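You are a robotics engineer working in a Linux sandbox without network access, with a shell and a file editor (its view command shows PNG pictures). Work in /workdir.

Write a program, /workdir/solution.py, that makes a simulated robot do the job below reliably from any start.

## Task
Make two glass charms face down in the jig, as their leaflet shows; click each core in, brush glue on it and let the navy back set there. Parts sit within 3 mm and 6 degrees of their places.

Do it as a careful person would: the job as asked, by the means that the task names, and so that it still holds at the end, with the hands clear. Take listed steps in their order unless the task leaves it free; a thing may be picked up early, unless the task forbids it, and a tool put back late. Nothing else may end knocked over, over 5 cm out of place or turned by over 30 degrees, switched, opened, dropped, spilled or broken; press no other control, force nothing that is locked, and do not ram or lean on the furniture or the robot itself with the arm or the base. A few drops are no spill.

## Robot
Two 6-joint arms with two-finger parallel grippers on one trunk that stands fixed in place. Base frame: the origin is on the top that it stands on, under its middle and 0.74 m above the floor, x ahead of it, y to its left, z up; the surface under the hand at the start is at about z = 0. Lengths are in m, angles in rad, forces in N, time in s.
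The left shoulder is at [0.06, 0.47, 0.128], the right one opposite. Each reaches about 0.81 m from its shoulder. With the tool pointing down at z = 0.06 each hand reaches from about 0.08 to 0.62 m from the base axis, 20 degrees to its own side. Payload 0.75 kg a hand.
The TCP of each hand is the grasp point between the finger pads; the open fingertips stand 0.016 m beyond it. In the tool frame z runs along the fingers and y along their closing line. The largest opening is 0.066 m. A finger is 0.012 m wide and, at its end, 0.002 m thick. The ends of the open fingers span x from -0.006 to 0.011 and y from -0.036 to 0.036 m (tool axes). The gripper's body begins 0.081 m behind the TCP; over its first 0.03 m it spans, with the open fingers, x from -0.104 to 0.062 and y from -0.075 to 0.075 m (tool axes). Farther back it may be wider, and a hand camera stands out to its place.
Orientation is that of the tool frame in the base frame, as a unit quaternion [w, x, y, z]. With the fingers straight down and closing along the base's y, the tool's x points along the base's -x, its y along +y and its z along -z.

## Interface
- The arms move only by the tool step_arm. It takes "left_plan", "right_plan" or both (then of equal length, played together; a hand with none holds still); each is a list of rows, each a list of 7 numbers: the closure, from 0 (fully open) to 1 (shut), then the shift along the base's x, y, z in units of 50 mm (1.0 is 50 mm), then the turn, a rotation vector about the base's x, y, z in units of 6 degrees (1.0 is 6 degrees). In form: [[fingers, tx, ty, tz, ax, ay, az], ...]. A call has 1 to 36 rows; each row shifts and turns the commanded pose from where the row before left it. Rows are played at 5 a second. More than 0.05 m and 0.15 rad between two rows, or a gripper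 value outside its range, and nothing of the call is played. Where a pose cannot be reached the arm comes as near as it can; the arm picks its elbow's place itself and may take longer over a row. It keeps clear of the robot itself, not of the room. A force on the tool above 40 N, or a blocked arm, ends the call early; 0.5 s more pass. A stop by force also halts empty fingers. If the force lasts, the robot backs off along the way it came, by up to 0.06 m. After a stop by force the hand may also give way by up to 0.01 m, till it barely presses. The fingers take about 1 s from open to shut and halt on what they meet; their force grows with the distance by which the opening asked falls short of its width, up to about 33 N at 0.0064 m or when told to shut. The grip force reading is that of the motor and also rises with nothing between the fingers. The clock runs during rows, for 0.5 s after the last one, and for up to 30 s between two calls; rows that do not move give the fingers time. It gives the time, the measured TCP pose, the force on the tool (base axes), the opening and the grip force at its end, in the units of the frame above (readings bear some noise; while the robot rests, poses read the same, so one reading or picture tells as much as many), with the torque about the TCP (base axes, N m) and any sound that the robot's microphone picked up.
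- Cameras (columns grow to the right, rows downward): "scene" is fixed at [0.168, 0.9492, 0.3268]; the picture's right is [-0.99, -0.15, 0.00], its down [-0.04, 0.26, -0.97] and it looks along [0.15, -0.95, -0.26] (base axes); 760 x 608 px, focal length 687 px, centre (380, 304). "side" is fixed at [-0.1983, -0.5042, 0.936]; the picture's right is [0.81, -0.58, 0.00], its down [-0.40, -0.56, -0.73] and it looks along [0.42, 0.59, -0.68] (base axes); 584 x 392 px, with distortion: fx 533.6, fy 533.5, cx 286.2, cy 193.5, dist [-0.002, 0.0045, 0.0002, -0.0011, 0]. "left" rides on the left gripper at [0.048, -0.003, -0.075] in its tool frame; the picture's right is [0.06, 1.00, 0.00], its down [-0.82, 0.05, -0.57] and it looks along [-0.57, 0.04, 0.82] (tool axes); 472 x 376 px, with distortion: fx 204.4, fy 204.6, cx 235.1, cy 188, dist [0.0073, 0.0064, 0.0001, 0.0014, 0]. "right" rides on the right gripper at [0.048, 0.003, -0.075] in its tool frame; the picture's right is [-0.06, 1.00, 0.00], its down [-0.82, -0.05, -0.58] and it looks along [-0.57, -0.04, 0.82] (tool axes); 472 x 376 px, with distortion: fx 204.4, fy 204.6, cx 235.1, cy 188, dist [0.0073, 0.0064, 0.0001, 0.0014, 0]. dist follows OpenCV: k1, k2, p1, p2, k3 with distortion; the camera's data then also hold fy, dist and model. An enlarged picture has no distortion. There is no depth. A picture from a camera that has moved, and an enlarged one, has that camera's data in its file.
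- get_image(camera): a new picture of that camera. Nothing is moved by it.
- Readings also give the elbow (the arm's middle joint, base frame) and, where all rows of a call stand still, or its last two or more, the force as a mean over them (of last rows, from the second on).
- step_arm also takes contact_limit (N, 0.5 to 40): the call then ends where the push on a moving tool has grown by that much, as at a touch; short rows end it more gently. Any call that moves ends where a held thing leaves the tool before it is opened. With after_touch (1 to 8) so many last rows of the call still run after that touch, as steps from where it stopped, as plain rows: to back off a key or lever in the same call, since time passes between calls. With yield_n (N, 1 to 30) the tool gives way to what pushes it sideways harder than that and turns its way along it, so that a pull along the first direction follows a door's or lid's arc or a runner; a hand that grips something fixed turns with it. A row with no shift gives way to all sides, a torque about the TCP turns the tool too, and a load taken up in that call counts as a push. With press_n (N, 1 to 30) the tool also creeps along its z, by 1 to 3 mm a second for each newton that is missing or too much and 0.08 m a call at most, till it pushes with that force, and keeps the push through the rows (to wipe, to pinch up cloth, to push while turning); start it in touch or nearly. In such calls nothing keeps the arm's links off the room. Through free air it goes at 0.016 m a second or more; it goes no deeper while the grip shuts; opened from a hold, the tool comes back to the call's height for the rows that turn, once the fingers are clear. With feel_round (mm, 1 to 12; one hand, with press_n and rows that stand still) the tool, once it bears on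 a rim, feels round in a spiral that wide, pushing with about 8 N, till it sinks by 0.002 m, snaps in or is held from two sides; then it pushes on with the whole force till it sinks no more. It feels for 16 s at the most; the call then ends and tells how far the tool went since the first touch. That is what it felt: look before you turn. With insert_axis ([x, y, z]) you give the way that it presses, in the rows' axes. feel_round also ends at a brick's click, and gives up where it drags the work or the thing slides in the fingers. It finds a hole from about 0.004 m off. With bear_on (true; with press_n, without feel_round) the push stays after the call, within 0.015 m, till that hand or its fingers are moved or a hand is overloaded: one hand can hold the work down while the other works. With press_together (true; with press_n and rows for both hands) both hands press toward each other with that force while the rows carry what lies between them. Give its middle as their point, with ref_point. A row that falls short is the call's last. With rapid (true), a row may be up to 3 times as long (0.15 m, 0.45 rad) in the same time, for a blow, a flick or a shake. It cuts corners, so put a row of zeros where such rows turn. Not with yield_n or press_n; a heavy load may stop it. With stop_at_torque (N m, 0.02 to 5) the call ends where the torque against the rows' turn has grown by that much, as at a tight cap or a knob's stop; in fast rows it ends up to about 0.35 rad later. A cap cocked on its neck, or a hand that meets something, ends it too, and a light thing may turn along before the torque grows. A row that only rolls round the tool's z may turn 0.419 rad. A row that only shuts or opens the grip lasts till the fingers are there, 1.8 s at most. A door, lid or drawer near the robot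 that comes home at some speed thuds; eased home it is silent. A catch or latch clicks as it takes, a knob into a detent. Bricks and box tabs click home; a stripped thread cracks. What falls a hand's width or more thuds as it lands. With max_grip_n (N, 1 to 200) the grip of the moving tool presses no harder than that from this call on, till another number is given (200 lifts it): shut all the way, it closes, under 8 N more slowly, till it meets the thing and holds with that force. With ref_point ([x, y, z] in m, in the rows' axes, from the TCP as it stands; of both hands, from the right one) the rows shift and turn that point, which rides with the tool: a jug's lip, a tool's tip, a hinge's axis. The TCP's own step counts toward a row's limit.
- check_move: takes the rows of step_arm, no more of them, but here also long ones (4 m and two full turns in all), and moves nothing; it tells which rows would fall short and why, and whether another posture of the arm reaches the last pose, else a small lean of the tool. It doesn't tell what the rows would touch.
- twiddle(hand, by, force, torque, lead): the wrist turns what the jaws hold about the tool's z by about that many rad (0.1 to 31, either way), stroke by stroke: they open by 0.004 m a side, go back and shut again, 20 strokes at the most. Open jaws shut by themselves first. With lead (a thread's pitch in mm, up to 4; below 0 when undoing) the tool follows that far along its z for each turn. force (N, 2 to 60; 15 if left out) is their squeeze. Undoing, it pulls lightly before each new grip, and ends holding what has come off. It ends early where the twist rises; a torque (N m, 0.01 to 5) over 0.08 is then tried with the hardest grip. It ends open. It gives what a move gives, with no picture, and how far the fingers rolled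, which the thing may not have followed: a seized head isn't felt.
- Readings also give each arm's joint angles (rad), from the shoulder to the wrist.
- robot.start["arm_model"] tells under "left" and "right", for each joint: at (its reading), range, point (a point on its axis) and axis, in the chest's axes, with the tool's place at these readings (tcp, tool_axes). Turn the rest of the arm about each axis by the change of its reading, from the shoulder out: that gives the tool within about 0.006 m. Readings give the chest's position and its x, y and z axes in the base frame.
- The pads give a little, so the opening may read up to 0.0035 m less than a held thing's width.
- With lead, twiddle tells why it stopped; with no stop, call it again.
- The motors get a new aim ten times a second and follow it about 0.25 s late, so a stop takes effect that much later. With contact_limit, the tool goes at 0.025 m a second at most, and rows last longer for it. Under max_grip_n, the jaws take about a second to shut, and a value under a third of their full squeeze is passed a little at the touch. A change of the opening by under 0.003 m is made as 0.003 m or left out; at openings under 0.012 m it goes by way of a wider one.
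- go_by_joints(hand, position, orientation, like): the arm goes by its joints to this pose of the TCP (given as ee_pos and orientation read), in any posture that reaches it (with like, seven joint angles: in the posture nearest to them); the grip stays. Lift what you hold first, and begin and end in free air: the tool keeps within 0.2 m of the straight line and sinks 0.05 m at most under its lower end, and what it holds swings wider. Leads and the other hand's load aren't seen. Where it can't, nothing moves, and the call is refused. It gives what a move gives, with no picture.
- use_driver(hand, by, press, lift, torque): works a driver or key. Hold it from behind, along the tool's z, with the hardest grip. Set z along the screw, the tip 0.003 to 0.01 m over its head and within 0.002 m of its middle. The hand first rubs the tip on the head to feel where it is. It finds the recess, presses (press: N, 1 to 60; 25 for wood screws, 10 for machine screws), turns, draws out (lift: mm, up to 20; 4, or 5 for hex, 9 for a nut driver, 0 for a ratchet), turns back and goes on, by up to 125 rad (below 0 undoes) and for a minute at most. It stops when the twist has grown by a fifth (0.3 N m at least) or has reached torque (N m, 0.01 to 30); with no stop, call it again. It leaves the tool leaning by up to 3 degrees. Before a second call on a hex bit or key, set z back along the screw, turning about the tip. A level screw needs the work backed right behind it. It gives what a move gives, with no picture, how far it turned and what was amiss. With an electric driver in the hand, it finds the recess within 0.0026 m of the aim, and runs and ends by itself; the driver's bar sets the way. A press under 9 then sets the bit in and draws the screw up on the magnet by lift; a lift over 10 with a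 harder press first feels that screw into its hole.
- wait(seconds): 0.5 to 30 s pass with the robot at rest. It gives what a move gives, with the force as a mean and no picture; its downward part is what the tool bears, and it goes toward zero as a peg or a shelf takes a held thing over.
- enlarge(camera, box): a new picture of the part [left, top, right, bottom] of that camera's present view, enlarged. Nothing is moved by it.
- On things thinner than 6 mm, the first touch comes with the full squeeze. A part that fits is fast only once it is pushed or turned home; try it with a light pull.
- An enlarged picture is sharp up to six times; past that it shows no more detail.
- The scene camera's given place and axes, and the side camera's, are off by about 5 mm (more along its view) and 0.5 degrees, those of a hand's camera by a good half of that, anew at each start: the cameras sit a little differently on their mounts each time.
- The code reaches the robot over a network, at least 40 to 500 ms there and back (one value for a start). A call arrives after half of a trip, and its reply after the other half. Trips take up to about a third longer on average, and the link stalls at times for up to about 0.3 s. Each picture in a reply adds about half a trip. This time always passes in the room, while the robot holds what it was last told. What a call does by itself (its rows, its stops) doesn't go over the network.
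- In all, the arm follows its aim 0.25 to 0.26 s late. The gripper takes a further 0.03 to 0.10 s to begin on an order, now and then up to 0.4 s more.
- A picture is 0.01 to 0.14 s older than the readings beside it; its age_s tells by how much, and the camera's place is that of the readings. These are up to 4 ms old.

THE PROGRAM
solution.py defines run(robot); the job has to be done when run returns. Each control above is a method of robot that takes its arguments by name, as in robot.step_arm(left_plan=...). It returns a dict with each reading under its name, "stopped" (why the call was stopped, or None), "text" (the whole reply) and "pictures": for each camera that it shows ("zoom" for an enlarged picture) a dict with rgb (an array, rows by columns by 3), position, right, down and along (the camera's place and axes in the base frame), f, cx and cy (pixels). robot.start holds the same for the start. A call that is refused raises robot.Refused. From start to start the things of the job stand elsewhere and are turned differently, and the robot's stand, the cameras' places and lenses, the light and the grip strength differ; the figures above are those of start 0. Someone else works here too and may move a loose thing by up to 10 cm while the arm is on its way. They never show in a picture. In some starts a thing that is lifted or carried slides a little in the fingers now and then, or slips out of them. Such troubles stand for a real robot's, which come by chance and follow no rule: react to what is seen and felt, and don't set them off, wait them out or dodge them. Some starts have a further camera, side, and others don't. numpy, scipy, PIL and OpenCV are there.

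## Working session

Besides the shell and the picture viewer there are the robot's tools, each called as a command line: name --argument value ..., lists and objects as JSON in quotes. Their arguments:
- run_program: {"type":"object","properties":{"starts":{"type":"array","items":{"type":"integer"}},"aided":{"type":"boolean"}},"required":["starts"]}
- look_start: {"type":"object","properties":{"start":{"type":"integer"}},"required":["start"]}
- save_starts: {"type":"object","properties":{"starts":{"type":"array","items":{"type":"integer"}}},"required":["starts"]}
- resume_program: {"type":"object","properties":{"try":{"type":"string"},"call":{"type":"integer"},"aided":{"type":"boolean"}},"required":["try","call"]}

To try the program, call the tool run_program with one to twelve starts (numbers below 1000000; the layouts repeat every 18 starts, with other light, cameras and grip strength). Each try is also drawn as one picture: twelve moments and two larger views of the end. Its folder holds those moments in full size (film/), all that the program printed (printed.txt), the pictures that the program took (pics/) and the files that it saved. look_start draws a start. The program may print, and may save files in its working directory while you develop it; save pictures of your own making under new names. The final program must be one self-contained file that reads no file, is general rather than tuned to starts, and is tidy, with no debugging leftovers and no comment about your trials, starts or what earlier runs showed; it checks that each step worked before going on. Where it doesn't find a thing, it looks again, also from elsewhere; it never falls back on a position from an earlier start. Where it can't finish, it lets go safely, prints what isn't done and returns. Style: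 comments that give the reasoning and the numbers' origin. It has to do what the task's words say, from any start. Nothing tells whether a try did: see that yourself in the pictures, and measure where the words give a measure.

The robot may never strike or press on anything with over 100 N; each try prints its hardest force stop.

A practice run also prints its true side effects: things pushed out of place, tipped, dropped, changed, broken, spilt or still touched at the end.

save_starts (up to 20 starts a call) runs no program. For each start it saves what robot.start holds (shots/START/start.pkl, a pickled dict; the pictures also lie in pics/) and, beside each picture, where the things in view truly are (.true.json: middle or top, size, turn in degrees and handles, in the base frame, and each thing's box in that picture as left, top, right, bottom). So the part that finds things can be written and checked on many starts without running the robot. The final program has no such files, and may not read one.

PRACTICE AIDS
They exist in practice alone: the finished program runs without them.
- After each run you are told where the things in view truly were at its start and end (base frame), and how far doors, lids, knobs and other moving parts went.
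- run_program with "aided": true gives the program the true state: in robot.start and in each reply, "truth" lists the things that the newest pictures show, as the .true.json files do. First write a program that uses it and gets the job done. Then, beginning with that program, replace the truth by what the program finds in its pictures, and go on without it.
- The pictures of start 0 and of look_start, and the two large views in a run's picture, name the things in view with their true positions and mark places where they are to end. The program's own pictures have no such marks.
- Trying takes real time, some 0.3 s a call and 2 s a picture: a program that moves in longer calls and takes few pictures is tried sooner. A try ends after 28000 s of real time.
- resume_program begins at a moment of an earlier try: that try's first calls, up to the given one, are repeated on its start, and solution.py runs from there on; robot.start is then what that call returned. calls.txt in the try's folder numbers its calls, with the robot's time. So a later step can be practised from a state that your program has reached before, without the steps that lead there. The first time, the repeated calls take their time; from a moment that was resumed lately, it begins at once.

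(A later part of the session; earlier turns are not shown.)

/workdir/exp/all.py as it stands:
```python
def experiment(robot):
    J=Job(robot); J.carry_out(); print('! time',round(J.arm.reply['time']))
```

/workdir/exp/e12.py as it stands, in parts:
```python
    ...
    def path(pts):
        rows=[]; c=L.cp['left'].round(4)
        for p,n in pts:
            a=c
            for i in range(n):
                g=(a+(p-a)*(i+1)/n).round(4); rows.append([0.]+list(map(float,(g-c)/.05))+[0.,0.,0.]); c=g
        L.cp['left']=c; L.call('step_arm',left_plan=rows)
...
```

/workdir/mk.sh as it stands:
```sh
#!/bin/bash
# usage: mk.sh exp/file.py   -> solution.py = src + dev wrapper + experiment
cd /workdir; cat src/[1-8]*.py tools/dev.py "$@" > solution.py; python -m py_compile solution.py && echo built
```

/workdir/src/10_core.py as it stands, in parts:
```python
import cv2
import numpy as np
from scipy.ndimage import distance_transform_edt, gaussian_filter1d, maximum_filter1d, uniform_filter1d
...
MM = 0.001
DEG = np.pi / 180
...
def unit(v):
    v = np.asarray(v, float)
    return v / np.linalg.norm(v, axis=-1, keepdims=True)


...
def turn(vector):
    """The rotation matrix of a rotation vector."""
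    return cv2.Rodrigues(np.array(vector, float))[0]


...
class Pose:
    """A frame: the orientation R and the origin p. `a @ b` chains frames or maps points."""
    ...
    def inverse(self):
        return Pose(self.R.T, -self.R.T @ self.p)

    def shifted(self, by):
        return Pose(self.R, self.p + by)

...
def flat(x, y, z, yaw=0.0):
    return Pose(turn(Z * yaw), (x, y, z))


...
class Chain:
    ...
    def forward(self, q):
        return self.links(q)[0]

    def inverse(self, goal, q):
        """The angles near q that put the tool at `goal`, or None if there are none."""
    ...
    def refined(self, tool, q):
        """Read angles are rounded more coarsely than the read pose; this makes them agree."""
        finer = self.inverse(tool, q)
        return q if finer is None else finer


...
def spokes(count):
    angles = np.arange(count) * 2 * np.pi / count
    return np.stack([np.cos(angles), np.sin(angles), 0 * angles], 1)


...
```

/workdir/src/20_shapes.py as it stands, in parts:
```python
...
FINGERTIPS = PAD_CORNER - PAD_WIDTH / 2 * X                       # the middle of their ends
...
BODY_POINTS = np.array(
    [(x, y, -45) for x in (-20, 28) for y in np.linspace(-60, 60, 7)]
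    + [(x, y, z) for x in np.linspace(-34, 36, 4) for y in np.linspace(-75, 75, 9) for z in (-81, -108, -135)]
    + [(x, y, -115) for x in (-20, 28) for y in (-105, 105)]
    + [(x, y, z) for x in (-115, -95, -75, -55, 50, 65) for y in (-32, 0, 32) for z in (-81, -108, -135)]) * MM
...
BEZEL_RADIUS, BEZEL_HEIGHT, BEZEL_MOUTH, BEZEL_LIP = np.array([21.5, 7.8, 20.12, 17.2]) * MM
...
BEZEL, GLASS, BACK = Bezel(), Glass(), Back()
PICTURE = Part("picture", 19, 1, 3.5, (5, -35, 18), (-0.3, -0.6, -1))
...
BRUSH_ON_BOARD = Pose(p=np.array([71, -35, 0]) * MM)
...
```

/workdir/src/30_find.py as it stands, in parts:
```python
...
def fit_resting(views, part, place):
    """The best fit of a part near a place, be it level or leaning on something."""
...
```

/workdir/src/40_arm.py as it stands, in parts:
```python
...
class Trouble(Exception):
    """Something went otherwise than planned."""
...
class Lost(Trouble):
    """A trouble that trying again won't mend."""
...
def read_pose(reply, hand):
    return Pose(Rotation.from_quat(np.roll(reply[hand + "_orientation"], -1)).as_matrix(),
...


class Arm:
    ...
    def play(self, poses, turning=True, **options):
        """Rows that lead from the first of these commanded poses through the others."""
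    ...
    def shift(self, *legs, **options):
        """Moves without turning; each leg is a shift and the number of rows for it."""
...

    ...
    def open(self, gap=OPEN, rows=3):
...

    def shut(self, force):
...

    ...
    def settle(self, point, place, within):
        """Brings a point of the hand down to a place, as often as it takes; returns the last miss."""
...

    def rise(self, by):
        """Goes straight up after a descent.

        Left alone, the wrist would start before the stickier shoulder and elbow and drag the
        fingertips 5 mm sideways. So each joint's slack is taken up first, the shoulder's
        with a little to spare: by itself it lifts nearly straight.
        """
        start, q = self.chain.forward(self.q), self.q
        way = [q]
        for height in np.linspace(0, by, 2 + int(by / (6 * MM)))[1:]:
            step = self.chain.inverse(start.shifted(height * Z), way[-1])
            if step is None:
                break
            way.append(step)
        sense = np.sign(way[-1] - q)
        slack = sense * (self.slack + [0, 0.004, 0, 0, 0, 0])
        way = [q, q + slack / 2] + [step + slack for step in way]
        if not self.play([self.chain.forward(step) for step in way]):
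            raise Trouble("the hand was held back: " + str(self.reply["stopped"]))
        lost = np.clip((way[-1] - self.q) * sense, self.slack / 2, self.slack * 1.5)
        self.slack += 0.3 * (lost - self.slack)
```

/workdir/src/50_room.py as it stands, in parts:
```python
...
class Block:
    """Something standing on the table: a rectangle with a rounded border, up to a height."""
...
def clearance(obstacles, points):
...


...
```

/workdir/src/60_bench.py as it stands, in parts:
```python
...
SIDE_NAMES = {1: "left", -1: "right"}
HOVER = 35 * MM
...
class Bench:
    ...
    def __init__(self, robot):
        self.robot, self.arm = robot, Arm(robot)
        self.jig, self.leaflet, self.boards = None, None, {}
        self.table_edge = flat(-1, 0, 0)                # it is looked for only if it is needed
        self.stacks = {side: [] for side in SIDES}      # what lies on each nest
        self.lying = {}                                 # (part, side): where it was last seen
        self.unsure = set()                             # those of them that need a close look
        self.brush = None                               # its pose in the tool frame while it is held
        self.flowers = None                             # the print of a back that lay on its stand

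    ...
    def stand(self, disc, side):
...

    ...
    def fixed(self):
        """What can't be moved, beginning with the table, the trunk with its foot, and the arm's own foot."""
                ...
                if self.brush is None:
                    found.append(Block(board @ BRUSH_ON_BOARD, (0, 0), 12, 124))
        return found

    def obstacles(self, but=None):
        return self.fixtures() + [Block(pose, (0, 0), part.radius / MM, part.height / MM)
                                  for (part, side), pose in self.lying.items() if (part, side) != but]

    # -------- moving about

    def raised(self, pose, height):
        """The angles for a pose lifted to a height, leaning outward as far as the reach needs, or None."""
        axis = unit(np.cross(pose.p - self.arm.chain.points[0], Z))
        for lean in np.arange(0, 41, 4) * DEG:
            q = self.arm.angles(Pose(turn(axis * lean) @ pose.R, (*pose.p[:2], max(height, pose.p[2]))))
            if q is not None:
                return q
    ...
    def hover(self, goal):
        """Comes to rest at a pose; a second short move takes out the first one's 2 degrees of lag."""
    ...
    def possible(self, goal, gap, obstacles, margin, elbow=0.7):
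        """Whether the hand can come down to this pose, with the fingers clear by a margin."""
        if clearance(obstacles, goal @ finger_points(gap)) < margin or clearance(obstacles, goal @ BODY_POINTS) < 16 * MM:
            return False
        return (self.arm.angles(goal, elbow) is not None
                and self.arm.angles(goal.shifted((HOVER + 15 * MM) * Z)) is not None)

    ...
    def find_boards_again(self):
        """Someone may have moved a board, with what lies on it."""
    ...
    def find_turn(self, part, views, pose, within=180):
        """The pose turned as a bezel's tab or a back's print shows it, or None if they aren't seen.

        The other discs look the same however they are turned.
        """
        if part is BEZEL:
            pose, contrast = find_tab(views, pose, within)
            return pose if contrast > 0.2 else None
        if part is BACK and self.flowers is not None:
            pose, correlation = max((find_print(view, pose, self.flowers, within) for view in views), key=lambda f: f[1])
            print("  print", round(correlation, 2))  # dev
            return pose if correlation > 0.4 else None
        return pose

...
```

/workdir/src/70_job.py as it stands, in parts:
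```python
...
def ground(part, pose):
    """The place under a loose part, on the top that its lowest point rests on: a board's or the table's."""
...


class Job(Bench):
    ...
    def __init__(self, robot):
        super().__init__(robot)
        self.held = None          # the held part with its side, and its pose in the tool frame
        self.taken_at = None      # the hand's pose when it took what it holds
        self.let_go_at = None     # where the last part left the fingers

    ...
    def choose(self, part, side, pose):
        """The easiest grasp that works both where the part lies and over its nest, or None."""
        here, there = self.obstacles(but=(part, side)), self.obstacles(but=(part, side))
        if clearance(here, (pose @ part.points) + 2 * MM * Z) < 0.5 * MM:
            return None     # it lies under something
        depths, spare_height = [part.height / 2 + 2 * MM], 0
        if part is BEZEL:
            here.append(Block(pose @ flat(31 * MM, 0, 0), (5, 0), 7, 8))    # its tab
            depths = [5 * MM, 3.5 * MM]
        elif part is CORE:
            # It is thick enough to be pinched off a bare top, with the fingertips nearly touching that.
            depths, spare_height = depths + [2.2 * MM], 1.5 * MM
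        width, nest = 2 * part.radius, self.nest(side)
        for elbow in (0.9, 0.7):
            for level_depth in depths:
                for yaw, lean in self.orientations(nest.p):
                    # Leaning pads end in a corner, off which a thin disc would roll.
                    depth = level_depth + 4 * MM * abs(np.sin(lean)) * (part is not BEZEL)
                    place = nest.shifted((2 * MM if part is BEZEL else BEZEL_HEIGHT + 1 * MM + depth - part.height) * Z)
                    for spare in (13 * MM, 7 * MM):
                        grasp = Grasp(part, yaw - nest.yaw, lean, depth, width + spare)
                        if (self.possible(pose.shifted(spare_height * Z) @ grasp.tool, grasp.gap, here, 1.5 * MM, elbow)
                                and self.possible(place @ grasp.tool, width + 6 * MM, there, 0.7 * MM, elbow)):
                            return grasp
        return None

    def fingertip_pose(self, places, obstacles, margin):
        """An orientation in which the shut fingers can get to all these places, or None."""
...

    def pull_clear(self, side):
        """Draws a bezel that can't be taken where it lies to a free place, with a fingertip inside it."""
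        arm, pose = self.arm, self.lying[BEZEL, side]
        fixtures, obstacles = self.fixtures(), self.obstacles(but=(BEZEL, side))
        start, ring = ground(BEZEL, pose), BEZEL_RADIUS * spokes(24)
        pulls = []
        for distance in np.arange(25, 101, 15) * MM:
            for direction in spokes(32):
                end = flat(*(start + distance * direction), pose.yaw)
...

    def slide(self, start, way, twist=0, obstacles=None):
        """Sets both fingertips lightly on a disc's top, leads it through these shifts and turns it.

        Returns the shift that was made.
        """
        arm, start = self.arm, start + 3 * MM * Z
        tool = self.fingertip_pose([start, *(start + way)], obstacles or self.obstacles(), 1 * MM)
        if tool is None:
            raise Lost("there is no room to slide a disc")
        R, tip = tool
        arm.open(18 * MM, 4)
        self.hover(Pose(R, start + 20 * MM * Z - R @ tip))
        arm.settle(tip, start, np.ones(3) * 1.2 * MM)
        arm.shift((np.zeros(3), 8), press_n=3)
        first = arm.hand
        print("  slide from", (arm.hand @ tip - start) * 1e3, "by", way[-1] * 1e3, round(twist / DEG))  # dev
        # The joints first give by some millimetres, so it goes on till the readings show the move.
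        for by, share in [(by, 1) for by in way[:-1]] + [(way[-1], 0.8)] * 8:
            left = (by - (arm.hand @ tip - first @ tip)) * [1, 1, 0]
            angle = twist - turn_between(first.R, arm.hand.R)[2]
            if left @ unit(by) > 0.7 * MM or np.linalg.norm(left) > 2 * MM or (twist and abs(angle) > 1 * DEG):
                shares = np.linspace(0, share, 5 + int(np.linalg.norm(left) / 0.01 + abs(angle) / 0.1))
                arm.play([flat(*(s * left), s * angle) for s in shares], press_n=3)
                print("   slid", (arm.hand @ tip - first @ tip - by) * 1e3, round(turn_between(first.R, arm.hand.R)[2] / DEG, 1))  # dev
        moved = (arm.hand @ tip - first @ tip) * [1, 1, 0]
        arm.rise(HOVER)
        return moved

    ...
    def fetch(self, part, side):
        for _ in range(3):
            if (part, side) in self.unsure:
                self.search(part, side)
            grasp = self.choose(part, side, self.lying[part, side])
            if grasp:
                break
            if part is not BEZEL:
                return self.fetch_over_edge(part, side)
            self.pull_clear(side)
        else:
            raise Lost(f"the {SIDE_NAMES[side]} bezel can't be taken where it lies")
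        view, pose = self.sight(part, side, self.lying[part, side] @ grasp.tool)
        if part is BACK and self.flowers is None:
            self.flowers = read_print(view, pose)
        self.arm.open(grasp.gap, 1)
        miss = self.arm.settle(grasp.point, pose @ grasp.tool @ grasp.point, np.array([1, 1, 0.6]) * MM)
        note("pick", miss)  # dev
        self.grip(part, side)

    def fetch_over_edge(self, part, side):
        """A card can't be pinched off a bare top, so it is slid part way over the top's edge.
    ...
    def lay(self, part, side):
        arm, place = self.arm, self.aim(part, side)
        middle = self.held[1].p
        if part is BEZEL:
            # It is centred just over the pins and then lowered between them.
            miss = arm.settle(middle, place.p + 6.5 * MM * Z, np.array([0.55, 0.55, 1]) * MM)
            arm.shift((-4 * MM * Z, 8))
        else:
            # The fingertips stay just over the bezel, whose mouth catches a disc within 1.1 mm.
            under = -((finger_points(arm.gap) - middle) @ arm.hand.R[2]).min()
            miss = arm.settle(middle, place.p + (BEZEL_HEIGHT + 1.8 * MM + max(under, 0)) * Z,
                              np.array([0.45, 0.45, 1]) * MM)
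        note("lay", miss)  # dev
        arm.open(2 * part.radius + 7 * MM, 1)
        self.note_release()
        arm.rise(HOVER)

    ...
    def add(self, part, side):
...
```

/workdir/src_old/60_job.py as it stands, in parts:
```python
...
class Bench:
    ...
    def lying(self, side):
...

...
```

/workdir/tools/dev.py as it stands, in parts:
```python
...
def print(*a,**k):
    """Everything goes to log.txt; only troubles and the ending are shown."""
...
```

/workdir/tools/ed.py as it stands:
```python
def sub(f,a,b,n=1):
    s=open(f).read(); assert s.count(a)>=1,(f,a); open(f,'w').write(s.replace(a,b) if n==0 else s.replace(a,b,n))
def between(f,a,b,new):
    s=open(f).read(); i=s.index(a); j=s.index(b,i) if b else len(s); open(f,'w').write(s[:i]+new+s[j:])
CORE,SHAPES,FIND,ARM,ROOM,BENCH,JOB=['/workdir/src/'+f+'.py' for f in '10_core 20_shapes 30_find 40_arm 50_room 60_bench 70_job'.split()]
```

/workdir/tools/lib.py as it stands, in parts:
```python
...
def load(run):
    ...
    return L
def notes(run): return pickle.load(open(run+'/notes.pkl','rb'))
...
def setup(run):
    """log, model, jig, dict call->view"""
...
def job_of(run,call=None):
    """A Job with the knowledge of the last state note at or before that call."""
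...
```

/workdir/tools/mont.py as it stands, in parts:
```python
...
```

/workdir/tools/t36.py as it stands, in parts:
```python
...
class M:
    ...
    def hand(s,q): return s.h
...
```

```bash
cd /workdir && cat > /tmp/e.py <<'E'
from ed import *
sub(BENCH,'''            return pose if contrast > 0.2 else None
''','''            # Half hidden by a finger it scores about 0.35, and seems turned by some degrees.
            return pose if contrast > (0.45 if self.held else 0.2) else None
''')
sub(BENCH,'''        self.brush = None                               # its''','''        self.held = None                                # the held part with its side, and its pose in the tool frame
        self.brush = None                               # its''')
sub(JOB,'''        self.held = None          # the held part with its side, and its pose in the tool frame
''','')
sub(BENCH,"clearance(obstacles, goal @ BODY_POINTS) < 16 * MM","clearance(obstacles, goal @ BODY_POINTS) < 12 * MM")
between(ARM,"    def rise(self, by):",None,'''    def depart(self, by):
        """Goes straight by this much after a descent.

        Left alone, the wrist would start before the stickier shoulder and elbow and drag the
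        fingertips 5 mm off the line. So each joint that turns round first takes up its slack,
        the shoulder with a little to spare: by itself it lifts nearly straight.
        Returns what each joint has lost.
        """
        start, q = self.chain.forward(self.q), self.q
        way = [q]
        for share in np.linspace(0, 1, 2 + int(np.linalg.norm(by) / (6 * MM)))[1:]:
            step = self.chain.inverse(start.shifted(share * by), way[-1])
            if step is None:
                break
            way.append(step)
        sense = np.sign(way[-1] - q)
        falling = np.sign(self.chain.inverse(start.shifted(-MM * Z), q) - q)
        slack = sense * (sense != falling) * (self.slack + [0, 0.004, 0, 0, 0, 0])
        way = [q, q + slack / 2] + [step + slack for step in way]
        if not self.play([self.chain.forward(step) for step in way]):
            raise Trouble("the hand was held back: " + str(self.reply["stopped"]))
        return (way[-1] - self.q) * sense

    def rise(self, by):
        self.slack += 0.3 * (np.clip(self.depart(by * Z), self.slack / 2, self.slack * 1.5) - self.slack)
''')
between(JOB,"    def pull_clear(self, side):","    def slide(",'''    def pulls(self, side):
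        """Ways to draw a bezel to a free place, the roomiest and shortest first: the fingertips' places and its end."""
        pose, fixtures, obstacles = self.lying[BEZEL, side], self.fixtures(), self.obstacles(but=(BEZEL, side))
        start, ring, found = ground(BEZEL, pose), BEZEL_RADIUS * spokes(24), []
        for distance, direction, beside in product(np.arange(25, 101, 15) * MM, spokes(32), (0, -5 * MM, 5 * MM)):
            line = start + beside * np.cross(Z, direction)
            end = flat(*(line + distance * direction), pose.yaw)
            # The round bezel slides off what it only grazes. It has to end on the same level.
            swept = np.linspace(start + 5 * MM * direction, end.p, 8)[:, None] + ring + 10 * MM * Z
            graze = max(1 * MM - clearance(fixtures, swept), 0)
            if graze > 4 * MM or max(clearance(fixtures, point) for point in end @ (0.6 * ring[::3])) > 1 * MM:
                continue
            # The fingers cross the bezel's hole before they meet its wall, at half its height.
            way = np.linspace(line, end.p + 14 * MM * direction, int(distance / (7 * MM)) + 3) + 4 * MM * Z
            # Its tab swings on the way, and nothing may be lifted along with it afterwards.
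            room = clearance(obstacles, end @ (BEZEL.points * [1, 1, 0] + 12 * MM * Z))
            tight = max(12 * MM - room, 0) + max(15 * MM - clearance(obstacles, way + 11 * MM * Z), 0)
            if clearance(obstacles, end @ (BEZEL.points * [1.1, 1.1, 0.5] + 4 * MM * Z)) > 2 * MM:
                found.append((distance + 2 * abs(beside) + 10 * graze + 10 * tight, way, end))
        return [pull[1:] for pull in sorted(found, key=lambda pull: pull[0])]

    def pull_clear(self, side):
        """Draws a bezel that can't be taken where it lies to a free place, with the shut fingertips inside it."""
        arm, obstacles = self.arm, self.obstacles(but=(BEZEL, side))
        for way, end in self.pulls(side):
            tool = self.fingertip_pose(way, obstacles, 3.5 * MM) or self.fingertip_pose(way, obstacles, 1.5 * MM)
            if tool and self.choose(BEZEL, side, end):
                break
        else:
            raise Lost(f"the {SIDE_NAMES[side]} bezel can't be reached")
        (R, tip), direction = tool, unit(way[-1] - way[0])
        print("  pull", way[0] * 1e3, way[-1] * 1e3, "lean", round(180 - Pose(R).slant / DEG), "yaw", round(np.arctan2(-R[0, 1], R[1, 1]) / DEG))  # dev
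        arm.shut(10)
        self.hover(Pose(R, way[0] + HOVER * Z - R @ tip))
        arm.settle(tip, way[0], np.array([1.5, 1.5, 1]) * MM)
        self.unsure.add((BEZEL, side))
        arm.depart(way[1] - arm.hand @ tip)
        print("   at", (arm.hand @ tip - way[1]) * 1e3)  # dev
        # Short legs, each from where the last one truly ended, keep the fingertips off the ground.
        for place in way[2:]:
            arm.shift((place - arm.hand @ tip, 3))
            print("   at", (arm.hand @ tip - place) * 1e3)  # dev
        self.lying[BEZEL, side] = end.shifted((arm.hand @ tip - way[-1]) * [1, 1, 0])
        arm.shift((-8 * MM * direction, 2))
        arm.rise(HOVER)
        self.find_boards_again()     # a board is easily drawn along

''')
sub(CORE,"import cv2\n","from itertools import product\n\nimport cv2\n")
sub(JOB,'''                              np.array([0.45, 0.45, 1]) * MM)''','''                              np.array([0.35, 0.35, 1] if part is GLASS else [0.45, 0.45, 1]) * MM)''')
E
PYTHONPATH=tools python /tmp/e.py && cat > /tmp/t.py <<'E'
import sys,time; sys.path.insert(0,'tools')
from lib import *
import re
for run in ['047_start7','047_start6','047_start16']:
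    J,log,V=job_of(run)
    L=open('runs/'+run+'/log.txt').read().split('\n'); print(run,[l for l in L if 'examine bezel' in l or 'pull ' in l or 'Not done' in l][:5])
    T=[t for t in log[0][2]['truth'] if 'bezel' in t['name']]
    print([(t['name'],np.round(np.array(t['centre'])*1e3),t['yaw'],t['tilt'],t['foot_top_z']) for t in T])
    print({k[0].name+str(k[1]):(v.p*1e3).round() for k,v in J.lying.items()}, (J.boards[-1]@BRUSH_ON_BOARD).p*1e3)
E
python /tmp/t.py
```

```text
047_start7 [' 43   examine bezel [391.99 242.74   0.06] 1 0.95 [0.06 0.74 0.02 0.22]', ' 70   examine bezel [285.6  -40.82   7.4 ] 1 0.81 [0.29 0.98 0.03 0.44]', ' 70   pull 0.07 [-0.71  0.71  0.  ] lean 25', '107   examine bezel [237.04   3.86   7.89] 0 0.96 [0.25 1.   0.02 0.52]', '302 Not done, because the right glass is nowhere to be seen: laying the right glass, laying the left picture, laying the right picture, laying the left core, clicking the left core in, laying the right core, clicking the right core in, gluing the left core, gluing the right core, putting the brush back, laying the left back, laying the right back, letting the glue set.']
[('brass bezel', array([403., 253.,   4.]), -39.0, 0, [0.0, 0.008]), ('brass bezel', array([284., -33.,  12.]), 48.0, 0, [0.008, 0.016])]
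{'glass1': array([199., 435.,  19.]), 'glass-1': array([187., -44.,  19.]), 'picture1': array([281., 368.,  18.]), 'picture-1': array([286.,  -4.,  18.]), 'core1': array([278., 438.,  18.]), 'core-1': array([263., -70.,  18.]), 'back1': array([353., 371.,  18.]), 'back-1': array([354., -28.,  18.]), 'bezel1': array([392., 243.,   0.]), 'bezel-1': array([287., -45.,   0.])} [325.28 -91.82   0.  ]
047_start6 [' 42   examine bezel [401.07 174.79   0.15] 0 0.94 [0.05 0.75 0.02 0.23]', ' 70   examine bezel [378.67 -61.54   4.25] 12 0.89 [0.35 0.8  0.05 0.06]', " 70 Not done, because the right bezel can't be reached: laying the right bezel, laying the left glass, laying the right glass, laying the left picture, laying the right picture, laying the left core, clicking the left core in, laying the right core, clicking the right core in, gluing the left core, gluing the right core, putting the brush back, laying the left back, laying the right back, letting the glue set."]
[('brass bezel', array([405., 185.,   4.]), -65.0, 0, [0.0, 0.008]), ('brass bezel', array([379., -65.,   8.]), -175.0, 12, [0.0, 0.017])]
{'glass1': array([194., 371.,  19.]), 'glass-1': array([181., -90.,  19.]), 'picture1': array([275., 302.,  18.]), 'picture-1': array([249.,  -8.,  18.]), 'core1': array([274., 372.,  18.]), 'core-1': array([260., -78.,  18.]), 'back1': array([347., 303.,  18.]), 'back-1': array([320.,   3.,  18.]), 'bezel1': array([401., 176.,   0.]), 'bezel-1': array([380., -61.,   0.])} [325.45 -67.17  -0.  ]
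047_start16 [' 42   examine bezel [237.18 368.37   8.55] 1 0.86 [0.24 0.82 0.03 0.45]', ' 42   pull 0.025 [-0.38  0.92  0.  ] lean 0', ' 72   examine bezel [227.61 391.8    8.68] 0 0.96 [0.25 1.01 0.03 0.57]', ' 86 Not done, because a place is out of reach: laying the left bezel, laying the right bezel, laying the left glass, laying the right glass, laying the left picture, laying the right picture, laying the left core, clicking the left core in, laying the right core, clicking the right core in, gluing the left core, gluing the right core, putting the brush back, laying the left back, laying the right back, letting the glue set.']
[('brass bezel', array([233., 377.,  12.]), 33.0, 0, [0.008, 0.016]), ('brass bezel', array([392.,  30.,   9.]), -95.0, 13, [-0.001, 0.018])]
{'glass1': array([208., 458.,  19.]), 'glass-1': array([248., -95.,  19.]), 'picture1': array([272., 373.,  18.]), 'picture-1': array([325., -21.,  18.]), 'core1': array([287., 441.,  18.]), 'core-1': array([328., -91.,  18.]), 'back1': array([343., 358.,  18.]), 'back-1': array([397., -18.,  18.]), 'bezel1': array([238., 369.,   0.]), 'bezel-1': array([383.,  30.,   0.])} [394.3  -88.29   0.  ]
```

```bash
cd /workdir && cat > /tmp/t.py <<'E'
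import sys,time; sys.path.insert(0,'tools')
from lib import *
import re
cases=[('047_start7',-1,Pose(turn(Z*48*DEG),(.2856,-.0408,.0074))),('047_start16',1,Pose(turn(Z*33*DEG),(.23718,.36837,.0085))),('047_start6',-1,None)]
for run,side,pose in cases:
    J,log,V=job_of(run)
    if pose is None:
        f=fit_resting([V[70]],BEZEL,np.array([.3787,-.0615,0])); pose=J.find_turn(BEZEL,[V[68],V[70]],f.pose); print(pose.p,pose.yaw/DEG,pose.slant/DEG,J.leaflet.p)
    J.lying[BEZEL,side]=pose
    t=time.time(); print(run,'direct',J.choose(BEZEL,side,pose),round(time.time()-t,1))
    P=J.pulls(side); print(len(P),round(time.time()-t,1)); obstacles=J.obstacles(but=(BEZEL,side)); n=0
    for i,(way,end) in enumerate(P):
        a=J.fingertip_pose(way, obstacles, 3.5 * MM); tool=a or J.fingertip_pose(way, obstacles, 1.5 * MM)
        g=tool and J.choose(BEZEL,side,end)
        if i<3 or g: print(i,way[0]*1e3,way[-1]*1e3,a is not None,tool and (round(180-Pose(tool[0]).slant/DEG),round(np.arctan2(-tool[0][0,1],tool[0][1,1])/DEG)),g and round(180-g.tool.slant/DEG),round(time.time()-t,1))
        n+=bool(g)
        if n>=2 or time.time()-t>150: break
E
python /tmp/t.py
```

```text
047_start7 direct None 0.0
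36 2.0
0 [282.82 -44.96  12.  ] [212.98   1.71  12.  ] True (25, -67) 0 2.2
1 [285.6 -40.8  12. ] [215.76   5.87  12.  ] True (20, -111) 0 2.5
047_start16 direct None 0.0
67 2.1
0 [237.18 368.37  12.  ] [198.93 375.98  12.  ] True (0, -30) 0 2.2
1 [237.18 368.37  12.  ] [201.15 383.29  12.  ] True (0, -30) 0 2.2
[ 0.38 -0.06  0.  ] -85.12415583128244 12.231001235075077 [0.48 0.17 0.  ]
047_start6 direct <lib.Grasp object at 0x7f9ea2802990> 1.5
271 3.3
0 [378.67 -61.12   4.  ] [417.67 -61.12   4.  ] False None None 4.7
1 [378.67 -61.12   4.  ] [416.92 -53.51   4.  ] False None None 6.1
2 [378.67 -61.12   4.  ] [414.7  -46.19   4.  ] False None None 7.5
3 [378.67 -61.12   4.  ] [411.1  -39.45   4.  ] True (45, -89) 25 8.5
4 [378.67 -61.12   4.  ] [406.25 -33.54   4.  ] True (45, -89) 25 9.5
```

```bash
cd /workdir && python - <<'E'
import sys; sys.path.insert(0,'tools')
from lib import *
log=load('runs/047_start7'); last=None
for i,(n,k,r) in enumerate(log[:300]):
    T=r.get('truth')
    if T and r.get('pictures'):
        s=' '.join('%s(%d,%d y%d t%d z%d)'%(t['name'][:7],round(t['centre'][0]*1e3),round(t['centre'][1]*1e3),t['yaw'],t['tilt'],round(t['foot_top_z'][1]*1e3)) for t in T if t['centre'][1]<.06 and t['name'][:4] in('pict',))
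        if s and s!=last: print(i,s); last=s
E
sed -n 60,120p runs/047_start7/log.txt | cut -c1-150
```

```text
0 picture(292,-2 y-109 t0 z19)
92 picture(287,5 y-114 t0 z19)
123 picture(278,14 y-104 t22 z26)
192    in bezel 0.39 0.6
192 Trouble: the right glass isn't in the bezel.
196   examine glass [279.56 119.55  24.16] 12 0.87 [0.12 0.12 0.02 0.74]
208 board 1 [ 0.2  -0.33 -0.  ] 0
208 board -1 [-0.3  -0.77  0.  ] 0
210   ring [283.54 108.76   3.  ] 0.53
214   examine glass [278.94 121.68  25.24] 35 0.7 [0.13 0.16 0.03 0.47]
214   ring [289.14 202.56   3.  ] 0.43
216   ring [288.6 204.3   3. ] 0.58
220   examine glass [281.64 198.27  21.41] 4 0.92 [0.15 0.22 0.03 0.48]
220   ring [271.8  20.2  20. ] 0.45
222   ring [271.8  12.6  20. ] 0.93
226   examine glass [270.09  12.83  21.86] 24 0.61 [0.11 0.25 0.02 1.08]
226   ring [181.5 -47.6   3. ] 0.83
230   examine glass [188.9  -45.6   -1.71] 6 0.56 [0.52 0.46 0.05 0.43]
230   ring [259.9 -79.8   3. ] 0.74
234   examine glass [256.79 -69.18  17.8 ] 2 0.8 [0.8  0.88 0.03 0.15]
236   ring [304.5  91.6   3. ] 0.33
238   ring [195.   51.7  20. ] 0.29
240   ring [286.5 187.4   3. ] 0.91
244   examine glass [281.58 198.44  21.52] 4 0.96 [0.14 0.18 0.03 0.55]
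244   ring [291.4 176.2   3. ] 0.38
246   ring [352.1 -37.1   3. ] 0.43
248   ring [193.6 -46.9   3. ] 0.59
252   examine glass [184.75 -45.93   5.89] 13 0.54 [0.5  0.38 0.06 0.34]
252   ring [250.3 -65.8  20. ] 0.42
254   ring [367.5 356.1   3. ] 0.25
256   ring [188.7 346.3   3. ] 0.27
258   ring [ 343.9 -101.4   20. ] 0.58
262   examine glass [334.1  -96.62  26.28] 3 0.38 [0.18 0.2  0.04 0.02]
262   ring [269.7 -71.3   3. ] 0.47
264   ring [ 403.9 -180.5    3. ] 0.48
266   ring [338.3 438.6  20. ] 0.78
270   examine glass [340.9  441.09  20.19] 9 0.76 [0.11 0.7  0.09 0.6 ]
270   ring [286.5 444.2   3. ] 0.55
274   examine glass [278.16 437.9   18.62] 2 0.88 [0.54 0.7  0.02 0.15]
274   ring [362.8 366.5   3. ] 0.5
278   examine glass [357.49 369.9    6.52] 17 0.69 [0.01 0.03 0.21 0.22]
280   ring [ 195.7 -195.9   11. ] 0.52
284   examine glass [ 197.24 -189.04   23.46] 24 0.46 [0.79 0.58 0.03 0.13]
284   ring [ 192.2 -184.    20. ] 0.39
286   ring [361.9 458.9   3. ] 0.32
288   ring [203.4 435.8   3. ] 0.91
292   examine glass [201.29 432.84  -2.38] 0 0.61 [0.47 0.36 0.05 0.76]
292   ring [186.6 431.6  20. ] 0.38
294   ring [286.5 430.8   3. ] 0.72
298   examine glass [278.24 437.36  18.34] 2 0.88 [0.75 0.83 0.02 0.15]
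298   ring [274.6 428.7   3. ] 0.4
300   ring [357.7 458.8  20. ] 0.29
302   ring [191.5 439.9  20. ] 0.42
302 Not done, because the right glass is nowhere to be seen: laying the right glass, laying the left picture, laying the right picture, laying the lef
304 ! time 668
```

```bash
cd /workdir && cat > /tmp/e.py <<'E'
from ed import *
between(BENCH,"    def obstacles(self, but=None):","    # -------- moving about",'''    def obstacles(self, but=None, spare=0):
        return self.fixtures() + [Block(pose, (0, 0), part.radius / MM + spare, part.height / MM)
                                  for (part, side), pose in self.lying.items() if (part, side) != but]

''')
sub(JOB,'''        here, there = self.obstacles(but=(part, side)), self.obstacles(but=(part, side))
        if clearance(here, (pose @ part.points) + 2 * MM * Z) < 0.5 * MM:
            return None     # it lies under something
''','''        there = self.obstacles(but=(part, side))
        if clearance(there, (pose @ part.points) + 2 * MM * Z) < 0.5 * MM:
            return None     # it lies under something
        # The fingers come down aslant, and a touch is enough to tip a disc off its stand.
        here = self.obstacles(but=(part, side), spare=6)
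''')
sub(JOB,'''            if part is not BEZEL:
                return self.fetch_over_edge(part, side)
            self.pull_clear(side)
        else:
            raise Lost(f"the {SIDE_NAMES[side]} bezel can't be taken where it lies")
''','''            # Only what lies on a board or on the table can be drawn elsewhere.
            if clearance(self.fixed()[1:], self.lying[part, side].p * [1, 1, 0] + 5 * MM * Z) < 0:
                break
            if part in (PICTURE, BACK):
                return self.fetch_over_edge(part, side)
            if part is BEZEL:
                self.pull_clear(side)
        if not grasp:
            raise Lost(f"the {SIDE_NAMES[side]} {part.name} can't be taken where it lies")
''')
E
PYTHONPATH=tools python /tmp/e.py && ./mk.sh exp/all.py
```

```text
built
```

run_program --starts '[4,6,7,16]' --aided true

```text
start 4: the program ran to its end; ended at 1260 s after 393 calls; force stops 0; side effects: none; picture: runs/052_start4/film.png
truly, at the start (base frame, m): brass bezel middle [0.219, 0.258, 0.006], turned 138.0 degrees; glass cabochon middle [0.237, 0.388, 0.018], turned -72.0 degrees; picture disc middle [0.335, 0.345, 0.019], turned -72.0 degrees; navy card back middle [0.403, 0.367, 0.019], turned -72.0 degrees; brass bezel middle [0.441, 0.119, 0.004], turned -45.0 degrees; glass cabochon middle [0.311, -0.063, 0.018], turned -89.0 degrees; picture disc middle [0.39, 0.009, 0.019], turned -89.0 degrees; navy card back middle [0.462, 0.01, 0.019], turned -89.0 degrees; inked core middle [0.314, 0.412, 0.02], turned -72.0 degrees; inked core middle [0.391, -0.061, 0.02], turned -89.0 degrees; album page middle [0.425, -0.463, 0.017], turned -90.0 degrees; album page middle [0.425, -0.551, 0.017], turned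 -90.0 degrees; album front cover middle [0.425, -0.375, 0.018], turned -90.0 degrees; page board middle [0.425, -0.375, 0.008], turned -90.0 degrees; nut board middle [0.295, -0.525, 0.004], turned -90.0 degrees; album back cover middle [0.285, -0.375, 0.012], turned -90.0 degrees
truly, at the end (base frame, m): brass bezel middle [0.345, 0.2, 0.024], turned -90.0 degrees; glass cabochon middle [0.335, 0.2, 0.02], turned -90.0 degrees; picture disc middle [0.335, 0.201, 0.024], turned -89.0 degrees; navy card back middle [0.335, 0.201, 0.028], turned -90.0 degrees; brass bezel middle [0.345, 0.121, 0.024], turned -90.0 degrees; glass cabochon middle [0.335, 0.12, 0.02], turned -96.0 degrees; picture disc middle [0.335, 0.121, 0.024], turned -91.0 degrees; navy card back middle [0.335, 0.121, 0.028], turned -90.0 degrees; inked core middle [0.335, 0.2, 0.026], turned -90.0 degrees; inked core middle [0.335, 0.121, 0.026], turned -95.0 degrees; album page middle [0.425, -0.463, 0.017], turned -90.0 degrees; album page middle [0.425, -0.551, 0.017], turned -90.0 degrees; album front cover middle [0.425, -0.375, 0.018], turned -90.0 degrees; page board middle [0.425, -0.375, 0.008], turned -90.0 degrees; nut board middle [0.295, -0.525, 0.004], turned -90.0 degrees; album back cover middle [0.285, -0.375, 0.012], turned -90.0 degrees
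393 Done: both charms are made.
393 ! time 1167

start 6: the program ran to its end; ended at 1191 s after 430 calls; force stops 0; side effects: none; picture: runs/052_start6/film.png
truly, at the start (base frame, m): brass bezel middle [0.405, 0.185, 0.004], turned -65.0 degrees; glass cabochon middle [0.187, 0.374, 0.018], turned -88.0 degrees; picture disc middle [0.269, 0.307, 0.019], turned -88.0 degrees; navy card back middle [0.341, 0.309, 0.019], turned -88.0 degrees; brass bezel middle [0.379, -0.065, 0.008], turned -175.0 degrees; glass cabochon middle [0.18, -0.086, 0.018], turned -80.0 degrees; picture disc middle [0.247, -0.004, 0.019], turned -80.0 degrees; navy card back middle [0.318, 0.009, 0.019], turned -80.0 degrees; inked core middle [0.267, 0.377, 0.02], turned -88.0 degrees; inked core middle [0.259, -0.073, 0.02], turned -80.0 degrees; album page middle [0.375, -0.463, 0.017], turned -90.0 degrees; album page middle [0.375, -0.551, 0.017], turned -90.0 degrees; album front cover middle [0.375, -0.375, 0.018], turned -90.0 degrees; album leaflet middle [0.559, -0.375, 0.133], turned -90.0 degrees; page board middle [0.375, -0.375, 0.008], turned -90.0 degrees; nut board middle [0.245, -0.525, 0.004], turned -90.0 degrees
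truly, at the end (base frame, m): brass bezel middle [0.294, 0.2, 0.024], turned -90.0 degrees; glass cabochon middle [0.284, 0.201, 0.02], turned -89.0 degrees; picture disc middle [0.284, 0.201, 0.024], turned -91.0 degrees; navy card back middle [0.285, 0.201, 0.029], turned -91.0 degrees; brass bezel middle [0.294, 0.12, 0.024], turned -92.0 degrees; glass cabochon middle [0.284, 0.12, 0.02], turned -91.0 degrees; picture disc middle [0.284, 0.121, 0.024], turned -90.0 degrees; navy card back middle [0.284, 0.12, 0.028], turned -88.0 degrees; inked core middle [0.284, 0.2, 0.026], turned -91.0 degrees; inked core middle [0.284, 0.12, 0.026], turned -89.0 degrees; album page middle [0.375, -0.463, 0.017], turned -90.0 degrees; album page middle [0.375, -0.551, 0.017], turned -90.0 degrees; album front cover middle [0.375, -0.375, 0.018], turned -90.0 degrees; album leaflet middle [0.559, -0.375, 0.133], turned -90.0 degrees; page board middle [0.375, -0.375, 0.008], turned -90.0 degrees; left layer board middle [0.263, 0.342, 0.009], turned -88.0 degrees
 65 Trouble: the left bezel lies askew.
430 Done: both charms are made.
430 ! time 1099

start 7: the program ran to its end; ended at 1159 s after 410 calls; force stops 0; side effects: none; picture: runs/052_start7/film.png
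truly, at the start (base frame, m): brass bezel middle [0.403, 0.253, 0.004], turned -39.0 degrees; glass cabochon middle [0.202, 0.436, 0.018], turned -87.0 degrees; picture disc middle [0.285, 0.37, 0.019], turned -87.0 degrees; navy card back middle [0.357, 0.373, 0.019], turned -87.0 degrees; brass bezel middle [0.284, -0.033, 0.012], turned 48.0 degrees; glass cabochon middle [0.194, -0.042, 0.018], turned -109.0 degrees; picture disc middle [0.292, -0.002, 0.019], turned -109.0 degrees; navy card back middle [0.361, -0.026, 0.019], turned -109.0 degrees; inked core middle [0.282, 0.44, 0.02], turned -87.0 degrees; inked core middle [0.27, -0.068, 0.02], turned -109.0 degrees; brush glue middle [0.331, -0.089, 0.068], turned -109.0 degrees; right layer board middle [0.276, -0.034, 0.022], turned -109.0 degrees; sample charm middle [0.355, 0.443, 0.014], turned -87.0 degrees; left layer board middle [0.278, 0.405, 0.009], turned -87.0 degrees; spine strap middle [0.235, -0.199, 0.021], turned -90.0 degrees; album page middle [0.375, -0.199, 0.017], turned -90.0 degrees
truly, at the end (base frame, m): brass bezel middle [0.294, 0.201, 0.024], turned -90.0 degrees; glass cabochon middle [0.285, 0.201, 0.02], turned -89.0 degrees; picture disc middle [0.285, 0.201, 0.024], turned -96.0 degrees; navy card back middle [0.285, 0.201, 0.028], turned -90.0 degrees; brass bezel middle [0.295, 0.121, 0.024], turned -90.0 degrees; glass cabochon middle [0.285, 0.121, 0.02], turned -89.0 degrees; picture disc middle [0.285, 0.121, 0.024], turned -89.0 degrees; navy card back middle [0.284, 0.121, 0.028], turned -88.0 degrees; inked core middle [0.285, 0.201, 0.026], turned -91.0 degrees; inked core middle [0.285, 0.121, 0.026], turned -88.0 degrees; album front cover middle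 [0.375, -0.375, 0.018], turned -90.0 degrees; album page middle [0.375, -0.463, 0.017], turned -90.0 degrees; page board middle [0.375, -0.375, 0.008], turned -90.0 degrees; album page middle [0.375, -0.287, 0.017], turned -90.0 degrees; left layer board middle [0.278, 0.405, 0.009], turned -87.0 degrees; album back cover middle [0.235, -0.375, 0.012], turned -90.0 degrees
410 Done: both charms are made.
410 ! time 1067

start 16: the program ran to its end; ended at 1398 s after 540 calls; force stops 0; side effects: none; picture: runs/052_start16/film.png
truly, at the start (base frame, m): brass bezel middle [0.233, 0.377, 0.012], turned 33.0 degrees; glass cabochon middle [0.208, 0.458, 0.018], turned -102.0 degrees; picture disc middle [0.272, 0.373, 0.019], turned -102.0 degrees; navy card back middle [0.343, 0.359, 0.019], turned -102.0 degrees; brass bezel middle [0.392, 0.03, 0.009], turned -95.0 degrees; glass cabochon middle [0.25, -0.094, 0.018], turned -87.0 degrees; picture disc middle [0.327, -0.021, 0.019], turned -87.0 degrees; navy card back middle [0.399, -0.017, 0.019], turned -87.0 degrees; inked core middle [0.287, 0.442, 0.02], turned -102.0 degrees; inked core middle [0.33, -0.091, 0.02], turned -87.0 degrees; album page middle [0.375, -0.463, 0.017], turned -90.0 degrees; album page middle [0.375, -0.551, 0.017], turned -90.0 degrees; album front cover middle [0.375, -0.375, 0.018], turned -90.0 degrees; album leaflet middle [0.559, -0.375, 0.133], turned -90.0 degrees; page board middle [0.375, -0.375, 0.008], turned -90.0 degrees; nut board middle [0.245, -0.525, 0.004], turned -90.0 degrees
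truly, at the end (base frame, m): brass bezel middle [0.294, 0.2, 0.024], turned -92.0 degrees; glass cabochon middle [0.284, 0.201, 0.02], turned -89.0 degrees; picture disc middle [0.285, 0.201, 0.024], turned -95.0 degrees; navy card back middle [0.284, 0.201, 0.028], turned -91.0 degrees; brass bezel middle [0.294, 0.12, 0.024], turned -90.0 degrees; glass cabochon middle [0.284, 0.12, 0.02], turned -86.0 degrees; picture disc middle [0.284, 0.12, 0.024], turned -90.0 degrees; navy card back middle [0.374, 0.021, 0.007], turned -83.0 degrees; inked core middle [0.285, 0.201, 0.026], turned -91.0 degrees; inked core middle [0.285, 0.12, 0.026], turned -90.0 degrees; album page middle [0.375, -0.463, 0.017], turned -90.0 degrees; album page middle [0.375, -0.551, 0.017], turned -90.0 degrees; album front cover middle [0.375, -0.375, 0.018], turned -90.0 degrees; album leaflet middle [0.559, -0.375, 0.133], turned -90.0 degrees; page board middle [0.375, -0.375, 0.008], turned -90.0 degrees; nut board middle [0.245, -0.525, 0.004], turned -90.0 degrees
 97 Trouble: the left bezel lies askew.
181 Trouble: the hand doesn't come to rest at its place.
458 Trouble: the held thing has left the fingers.
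538 Not done, because the right back is nowhere to be seen: laying the right back, letting the glue set.
540 ! time 1398
```

```bash
cd /workdir && sed -n '/^4[4-9][0-9]/,$p' runs/052_start16/log.txt | cut -c1-140 | head -70; grep -n -B12 -A6 "come to rest" runs/052_start16/log.txt | cut -c1-140
```

```text
440    lay [ 0.25 -0.11  0.94]
445    nest [-0.32  0.14  0.21] 0.83 [-0.41  0.53] 0.9
445    in bezel 0.93 0.93
445   print 0.97
445    inspect tab 1 0 TRUE bra(294,200 y-92 t0 z28) gla(284,201 y-89 t0 z23) pic(285,201 y-95 t0 z24) nav(284,201 y-91 t0 z29) ink(285,201 
445    disc at [-0.37  0.01  0.  ] 0
449 back -1 [ 0.08 -0.28 -0.68] 0.97 yaw -40 lean 15
455    pick [0.01 0.67 0.12]
458 Trouble: the held thing has left the fingers.
464   examine back [336.81  58.56  17.65] 28 0.35 [0.13 0.11 0.02 0.03]
464   print 0.11
476 board 1 [ 0.03 -0.1  -0.  ] 0
476 board -1 [-0.17 -0.09  0.  ] 0
478   ring [407.28 -21.82   3.  ] 0.52
482   examine back [403.49 -15.33  11.36] 29 0.64 [0.49 0.3  0.05 0.07]
482   print 0.13
482   ring [400.28 -10.62  20.  ] 0.42
484   ring [373.8  17.5   3. ] 0.49
486   ring [246.6 -90.3  20. ] 0.53
490   examine back [250.04 -88.86  14.26] 20 0.65 [0.37 0.47 0.09 0.13]
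490   print 0.13
490   ring [320.8 -92.4  20. ] 0.39
492   ring [308.  93.   3.] 0.34
494   ring [293.5 111.2   3. ] 0.71
498   examine back [295.51 111.4    9.14] 29 0.58 [0.78 0.87 0.04 0.17]
498   print 0.14
498   ring [281.6 109.1  20. ] 0.49
500   ring [ 400.4 -104.9   20. ] 0.38
502   ring [ 249.4 -102.1    3. ] 0.59
506   examine back [245.77 -99.49   5.5 ] 24 0.66 [0.41 0.5  0.1  0.15]
506   print 0.09
506   ring [ 266.2 -194.5   11. ] 0.47
508   ring [232.1 -84.7  20. ] 0.32
510   ring [202.7 193.1  20. ] 0.24
512   ring [309.4 221.   20. ] 0.24
514   ring [293.5 189.5   3. ] 0.42
516   ring [ 197.1 -185.4   20. ] 0.49
518   ring [185.2 239.2  11. ] 0.31
520   ring [349.3 353.9  11. ] 0.36
522   ring [346.7 423.9  20. ] 0.63
526   examine back [348.67 428.36  21.03] 1 1.0 [0.16 0.47 0.11 0.41]
526   print 0.13
526   ring [339.7 349.7  20. ] 0.47
528   ring [213.9 459.6   3. ] 0.89
532   examine back [209.65 457.75  11.12] 10 0.66 [0.51 0.26 0.06 0.7 ]
532   print 0.08
532   ring [202.7 454.7  20. ] 0.4
534   ring [368.9 440.6  20. ] 0.25
536   ring [293.5 442.7  20. ] 0.36
538   ring [201.3 458.8  20. ] 0.4
538 Not done, because the right back is nowhere to be seen: laying the right back, letting the glue set.
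540 ! time 1398
27-123    lay [-0.26  0.21  0.18]
28-128    inspect tab -1 0.92 TRUE bra(295,200 y-91 t0 z28)
29-128    bezel at [ 0.39 -0.13  0.09] 0
30-132   examine bezel [380.87  28.83   4.79] 14 0.94 [0.16 0.84 0.04 0.36]
31-136 bezel -1 [0.15 0.16 0.31] 0.97 yaw -33 lean -2
32-142    pick [0.01 0.34 0.38]
33-148    held [ 0.13 -0.14  0.45] -0.1 0.94
34-149   tab 0
35-155    lay [ 0.05  0.2  -0.27]
36-160    inspect tab 1 0.92 TRUE bra(294,119 y-90 t0 z28)
37-160    bezel at [-0.2  -0.49 -0.01] 0
38-164 glass 1 [-0.24 -0.16  1.79] 0.96 yaw -47 lean 0
39:181 Trouble: the hand doesn't come to rest at its place.
40-187   examine glass [207.98 456.7   20.97] 1 1.0 [0.44 0.05 0.05 1.2 ]
41-191 glass 1 [-0.25  0.28 -0.25] 0.85 yaw -17 lean 1
42-194    pick [ 0.22 -0.25 -0.51]
43-200    held [ 0.14 -0.23  0.33] 1.0 0.79
44-200    nest [-0.39 -0.07  0.49] 0.79 [ 0.52 -0.18] 0.95
45-205    lay [0.41 0.03 0.71]
```

```bash
cd /workdir && cat > tools/yaws.py <<'E'
from lib import *
# usage: yaws.py runs... : the true turn of each disc: on its stand, held (less the hand's own turn), laid, at the end
for run in sys.argv[1:]:
    log,m,jig,V=setup(run); N=notes('runs/'+run); out=[]
    lines=open('runs/'+run+'/log.txt').read().split('\n')
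    for j,l in enumerate(lines):
        w=l.split()
        if len(w)>3 and w[1] in('glass','picture','core','back') and w[2] in('1','-1'):
            i=int(w[0]); key={'glass':'glass','picture':'picture','core':'inked','back':'navy'}[w[1]]; side=int(w[2])
            def near(i,p):
                T=[t for t in log[i][2].get('truth',[]) if t['name'].startswith(key)]
                return min(T,key=lambda t:np.linalg.norm(np.array(t['centre'])-p)) if T else None
            hy=lambda v:np.arctan2(-v.hand.R[0,1],v.hand.R[1,1])/DEG
            t0=near(i,V[i].hand@FINGERTIPS-.035*Z)
            h=next((int(x.split()[0]) for x in lines[j:] if x.split()[1:2]==['held']),None); e=next((int(x.split()[0]) for x in lines[j:] if x.split()[1:2]==['inspect']),None)
            if not(h and e and t0): continue
            pk=next(int(x.split()[0]) for x in lines[j:] if x.split()[1:2]==['pick']); ly=next((int(x.split()[0]) for x in lines[j:] if x.split()[1:2]==['lay']),None)
            if not ly: continue
            H=lambda c:(lambda r:m.hand(m.chain.refined(read_pose(r,'left'),np.array(r['left_joint angles'])[m.chain.used])))(log[c][2])
            y=lambda P:np.arctan2(-P.R[0,1],P.R[1,1])/DEG
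            t1=near(h,V[h].hand@FINGERTIPS); t2=near(e,jig@np.array([0,side*.04,.024]))
            W=lambda a:(a+180)%360-180
            if t1 and t2: out.append('%s%+d roll %+.0f cmd %+.0f drop %+.0f =%+.0f'%(w[1][:3],side,W(t1['yaw']-hy(V[h])-t0['yaw']+y(H(pk))),W(t0['yaw']-y(H(pk))+y(H(ly))+90),W(t2['yaw']-y(H(ly))-t1['yaw']+hy(V[h])),W(t2['yaw']+90)))
    print(run,' | '.join(out))
E
python tools/yaws.py 052_start4 052_start6 052_start7 052_start16 047_start1 047_start10 047_start11 047_start12
```

```text
052_start4 gla+1 roll -0 cmd +0 drop +0 =+0 | gla-1 roll -4 cmd -0 drop -2 =-6 | pic+1 roll -0 cmd +0 drop +1 =+1 | pic-1 roll -1 cmd +0 drop -0 =-1 | cor+1 roll -0 cmd +1 drop -0 =+0 | cor-1 roll -4 cmd +0 drop -1 =-5 | bac+1 roll -0 cmd +0 drop -0 =+0 | bac-1 roll +1 cmd -0 drop -0 =+0
052_start6 gla+1 roll -0 cmd +1 drop +1 =+1 | gla-1 roll +0 cmd +0 drop -1 =-1 | pic+1 roll -1 cmd +0 drop -0 =-1 | pic-1 roll -0 cmd +1 drop -0 =+0 | cor+1 roll -0 cmd +0 drop -1 =-1 | cor-1 roll -0 cmd +1 drop +1 =+1 | bac+1 roll -1 cmd +1 drop -0 =-1 | bac-1 roll +0 cmd +0 drop +2 =+2
052_start7 gla+1 roll -0 cmd +1 drop +1 =+1 | gla-1 roll +1 cmd +1 drop -0 =+1 | pic+1 roll -6 cmd +0 drop -0 =-6 | pic-1 roll +0 cmd +1 drop -0 =+1 | cor+1 roll -1 cmd +1 drop -1 =-1 | cor-1 roll -0 cmd +0 drop +2 =+2 | bac+1 roll +0 cmd +0 drop -0 =+0 | bac-1 roll -0 cmd +1 drop +1 =+2
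052_start16 gla+1 roll +0 cmd -0 drop +1 =+1 | gla+1 roll +0 cmd -0 drop +1 =+1 | gla-1 roll +3 cmd +0 drop +1 =+4 | pic+1 roll -4 cmd -0 drop -0 =-5 | pic-1 roll -0 cmd +0 drop +0 =+0 | cor+1 roll -1 cmd +1 drop -1 =-1 | cor-1 roll -0 cmd +0 drop -0 =+0 | bac+1 roll +0 cmd -0 drop -1 =-1
047_start1 gla+1 roll -4 cmd -0 drop -0 =-4 | gla-1 roll +0 cmd -0 drop +1 =+1 | pic+1 roll -66 cmd +60 drop -0 =-6 | pic+1 roll -1 cmd -5 drop -0 =-6 | pic-1 roll +0 cmd -0 drop +0 =+0 | cor+1 roll -0 cmd +0 drop -1 =-1 | cor-1 roll +1 cmd -0 drop +1 =+1 | bac+1 roll -0 cmd +0 drop -1 =-1 | bac-1 roll -1 cmd +1 drop -0 =+0
047_start10 gla+1 roll -0 cmd +0 drop +4 =+4 | gla-1 roll +0 cmd +1 drop -1 =+1 | pic+1 roll -0 cmd +0 drop -0 =+0 | pic-1 roll -2 cmd +0 drop -0 =-2 | cor+1 roll -0 cmd +0 drop -1 =-1 | cor-1 roll -0 cmd +1 drop +2 =+2 | bac+1 roll -7 cmd +6 drop +1 =+1 | bac-1 roll -8 cmd +8 drop -0 =-1
047_start11 gla+1 roll -0 cmd +1 drop -2 =-2 | gla-1 roll -0 cmd +1 drop -0 =+0 | pic+1 roll -34 cmd -14 drop -5 =-53 | pic+1 roll +1 cmd -49 drop -5 =-53 | pic-1 roll -0 cmd +0 drop +1 =+1 | cor+1 roll -0 cmd +1 drop -1 =-1 | cor-1 roll -1 cmd -0 drop +2 =+1 | bac+1 roll -0 cmd +1 drop -0 =+0 | bac-1 roll +1 cmd +0 drop -0 =+1
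047_start12 gla+1 roll +0 cmd -0 drop -2 =-2 | gla-1 roll +1 cmd -1 drop +0 =+0 | pic+1 roll -0 cmd -1 drop -1 =-2 | pic-1 roll +6 cmd -0 drop +0 =+6 | cor+1 roll -0 cmd -1 drop -1 =-2 | cor-1 roll +0 cmd -1 drop +1 =+1 | bac+1 roll +1 cmd -1 drop +0 =+0 | bac-1 roll -1 cmd +0 drop +0 =+0
```

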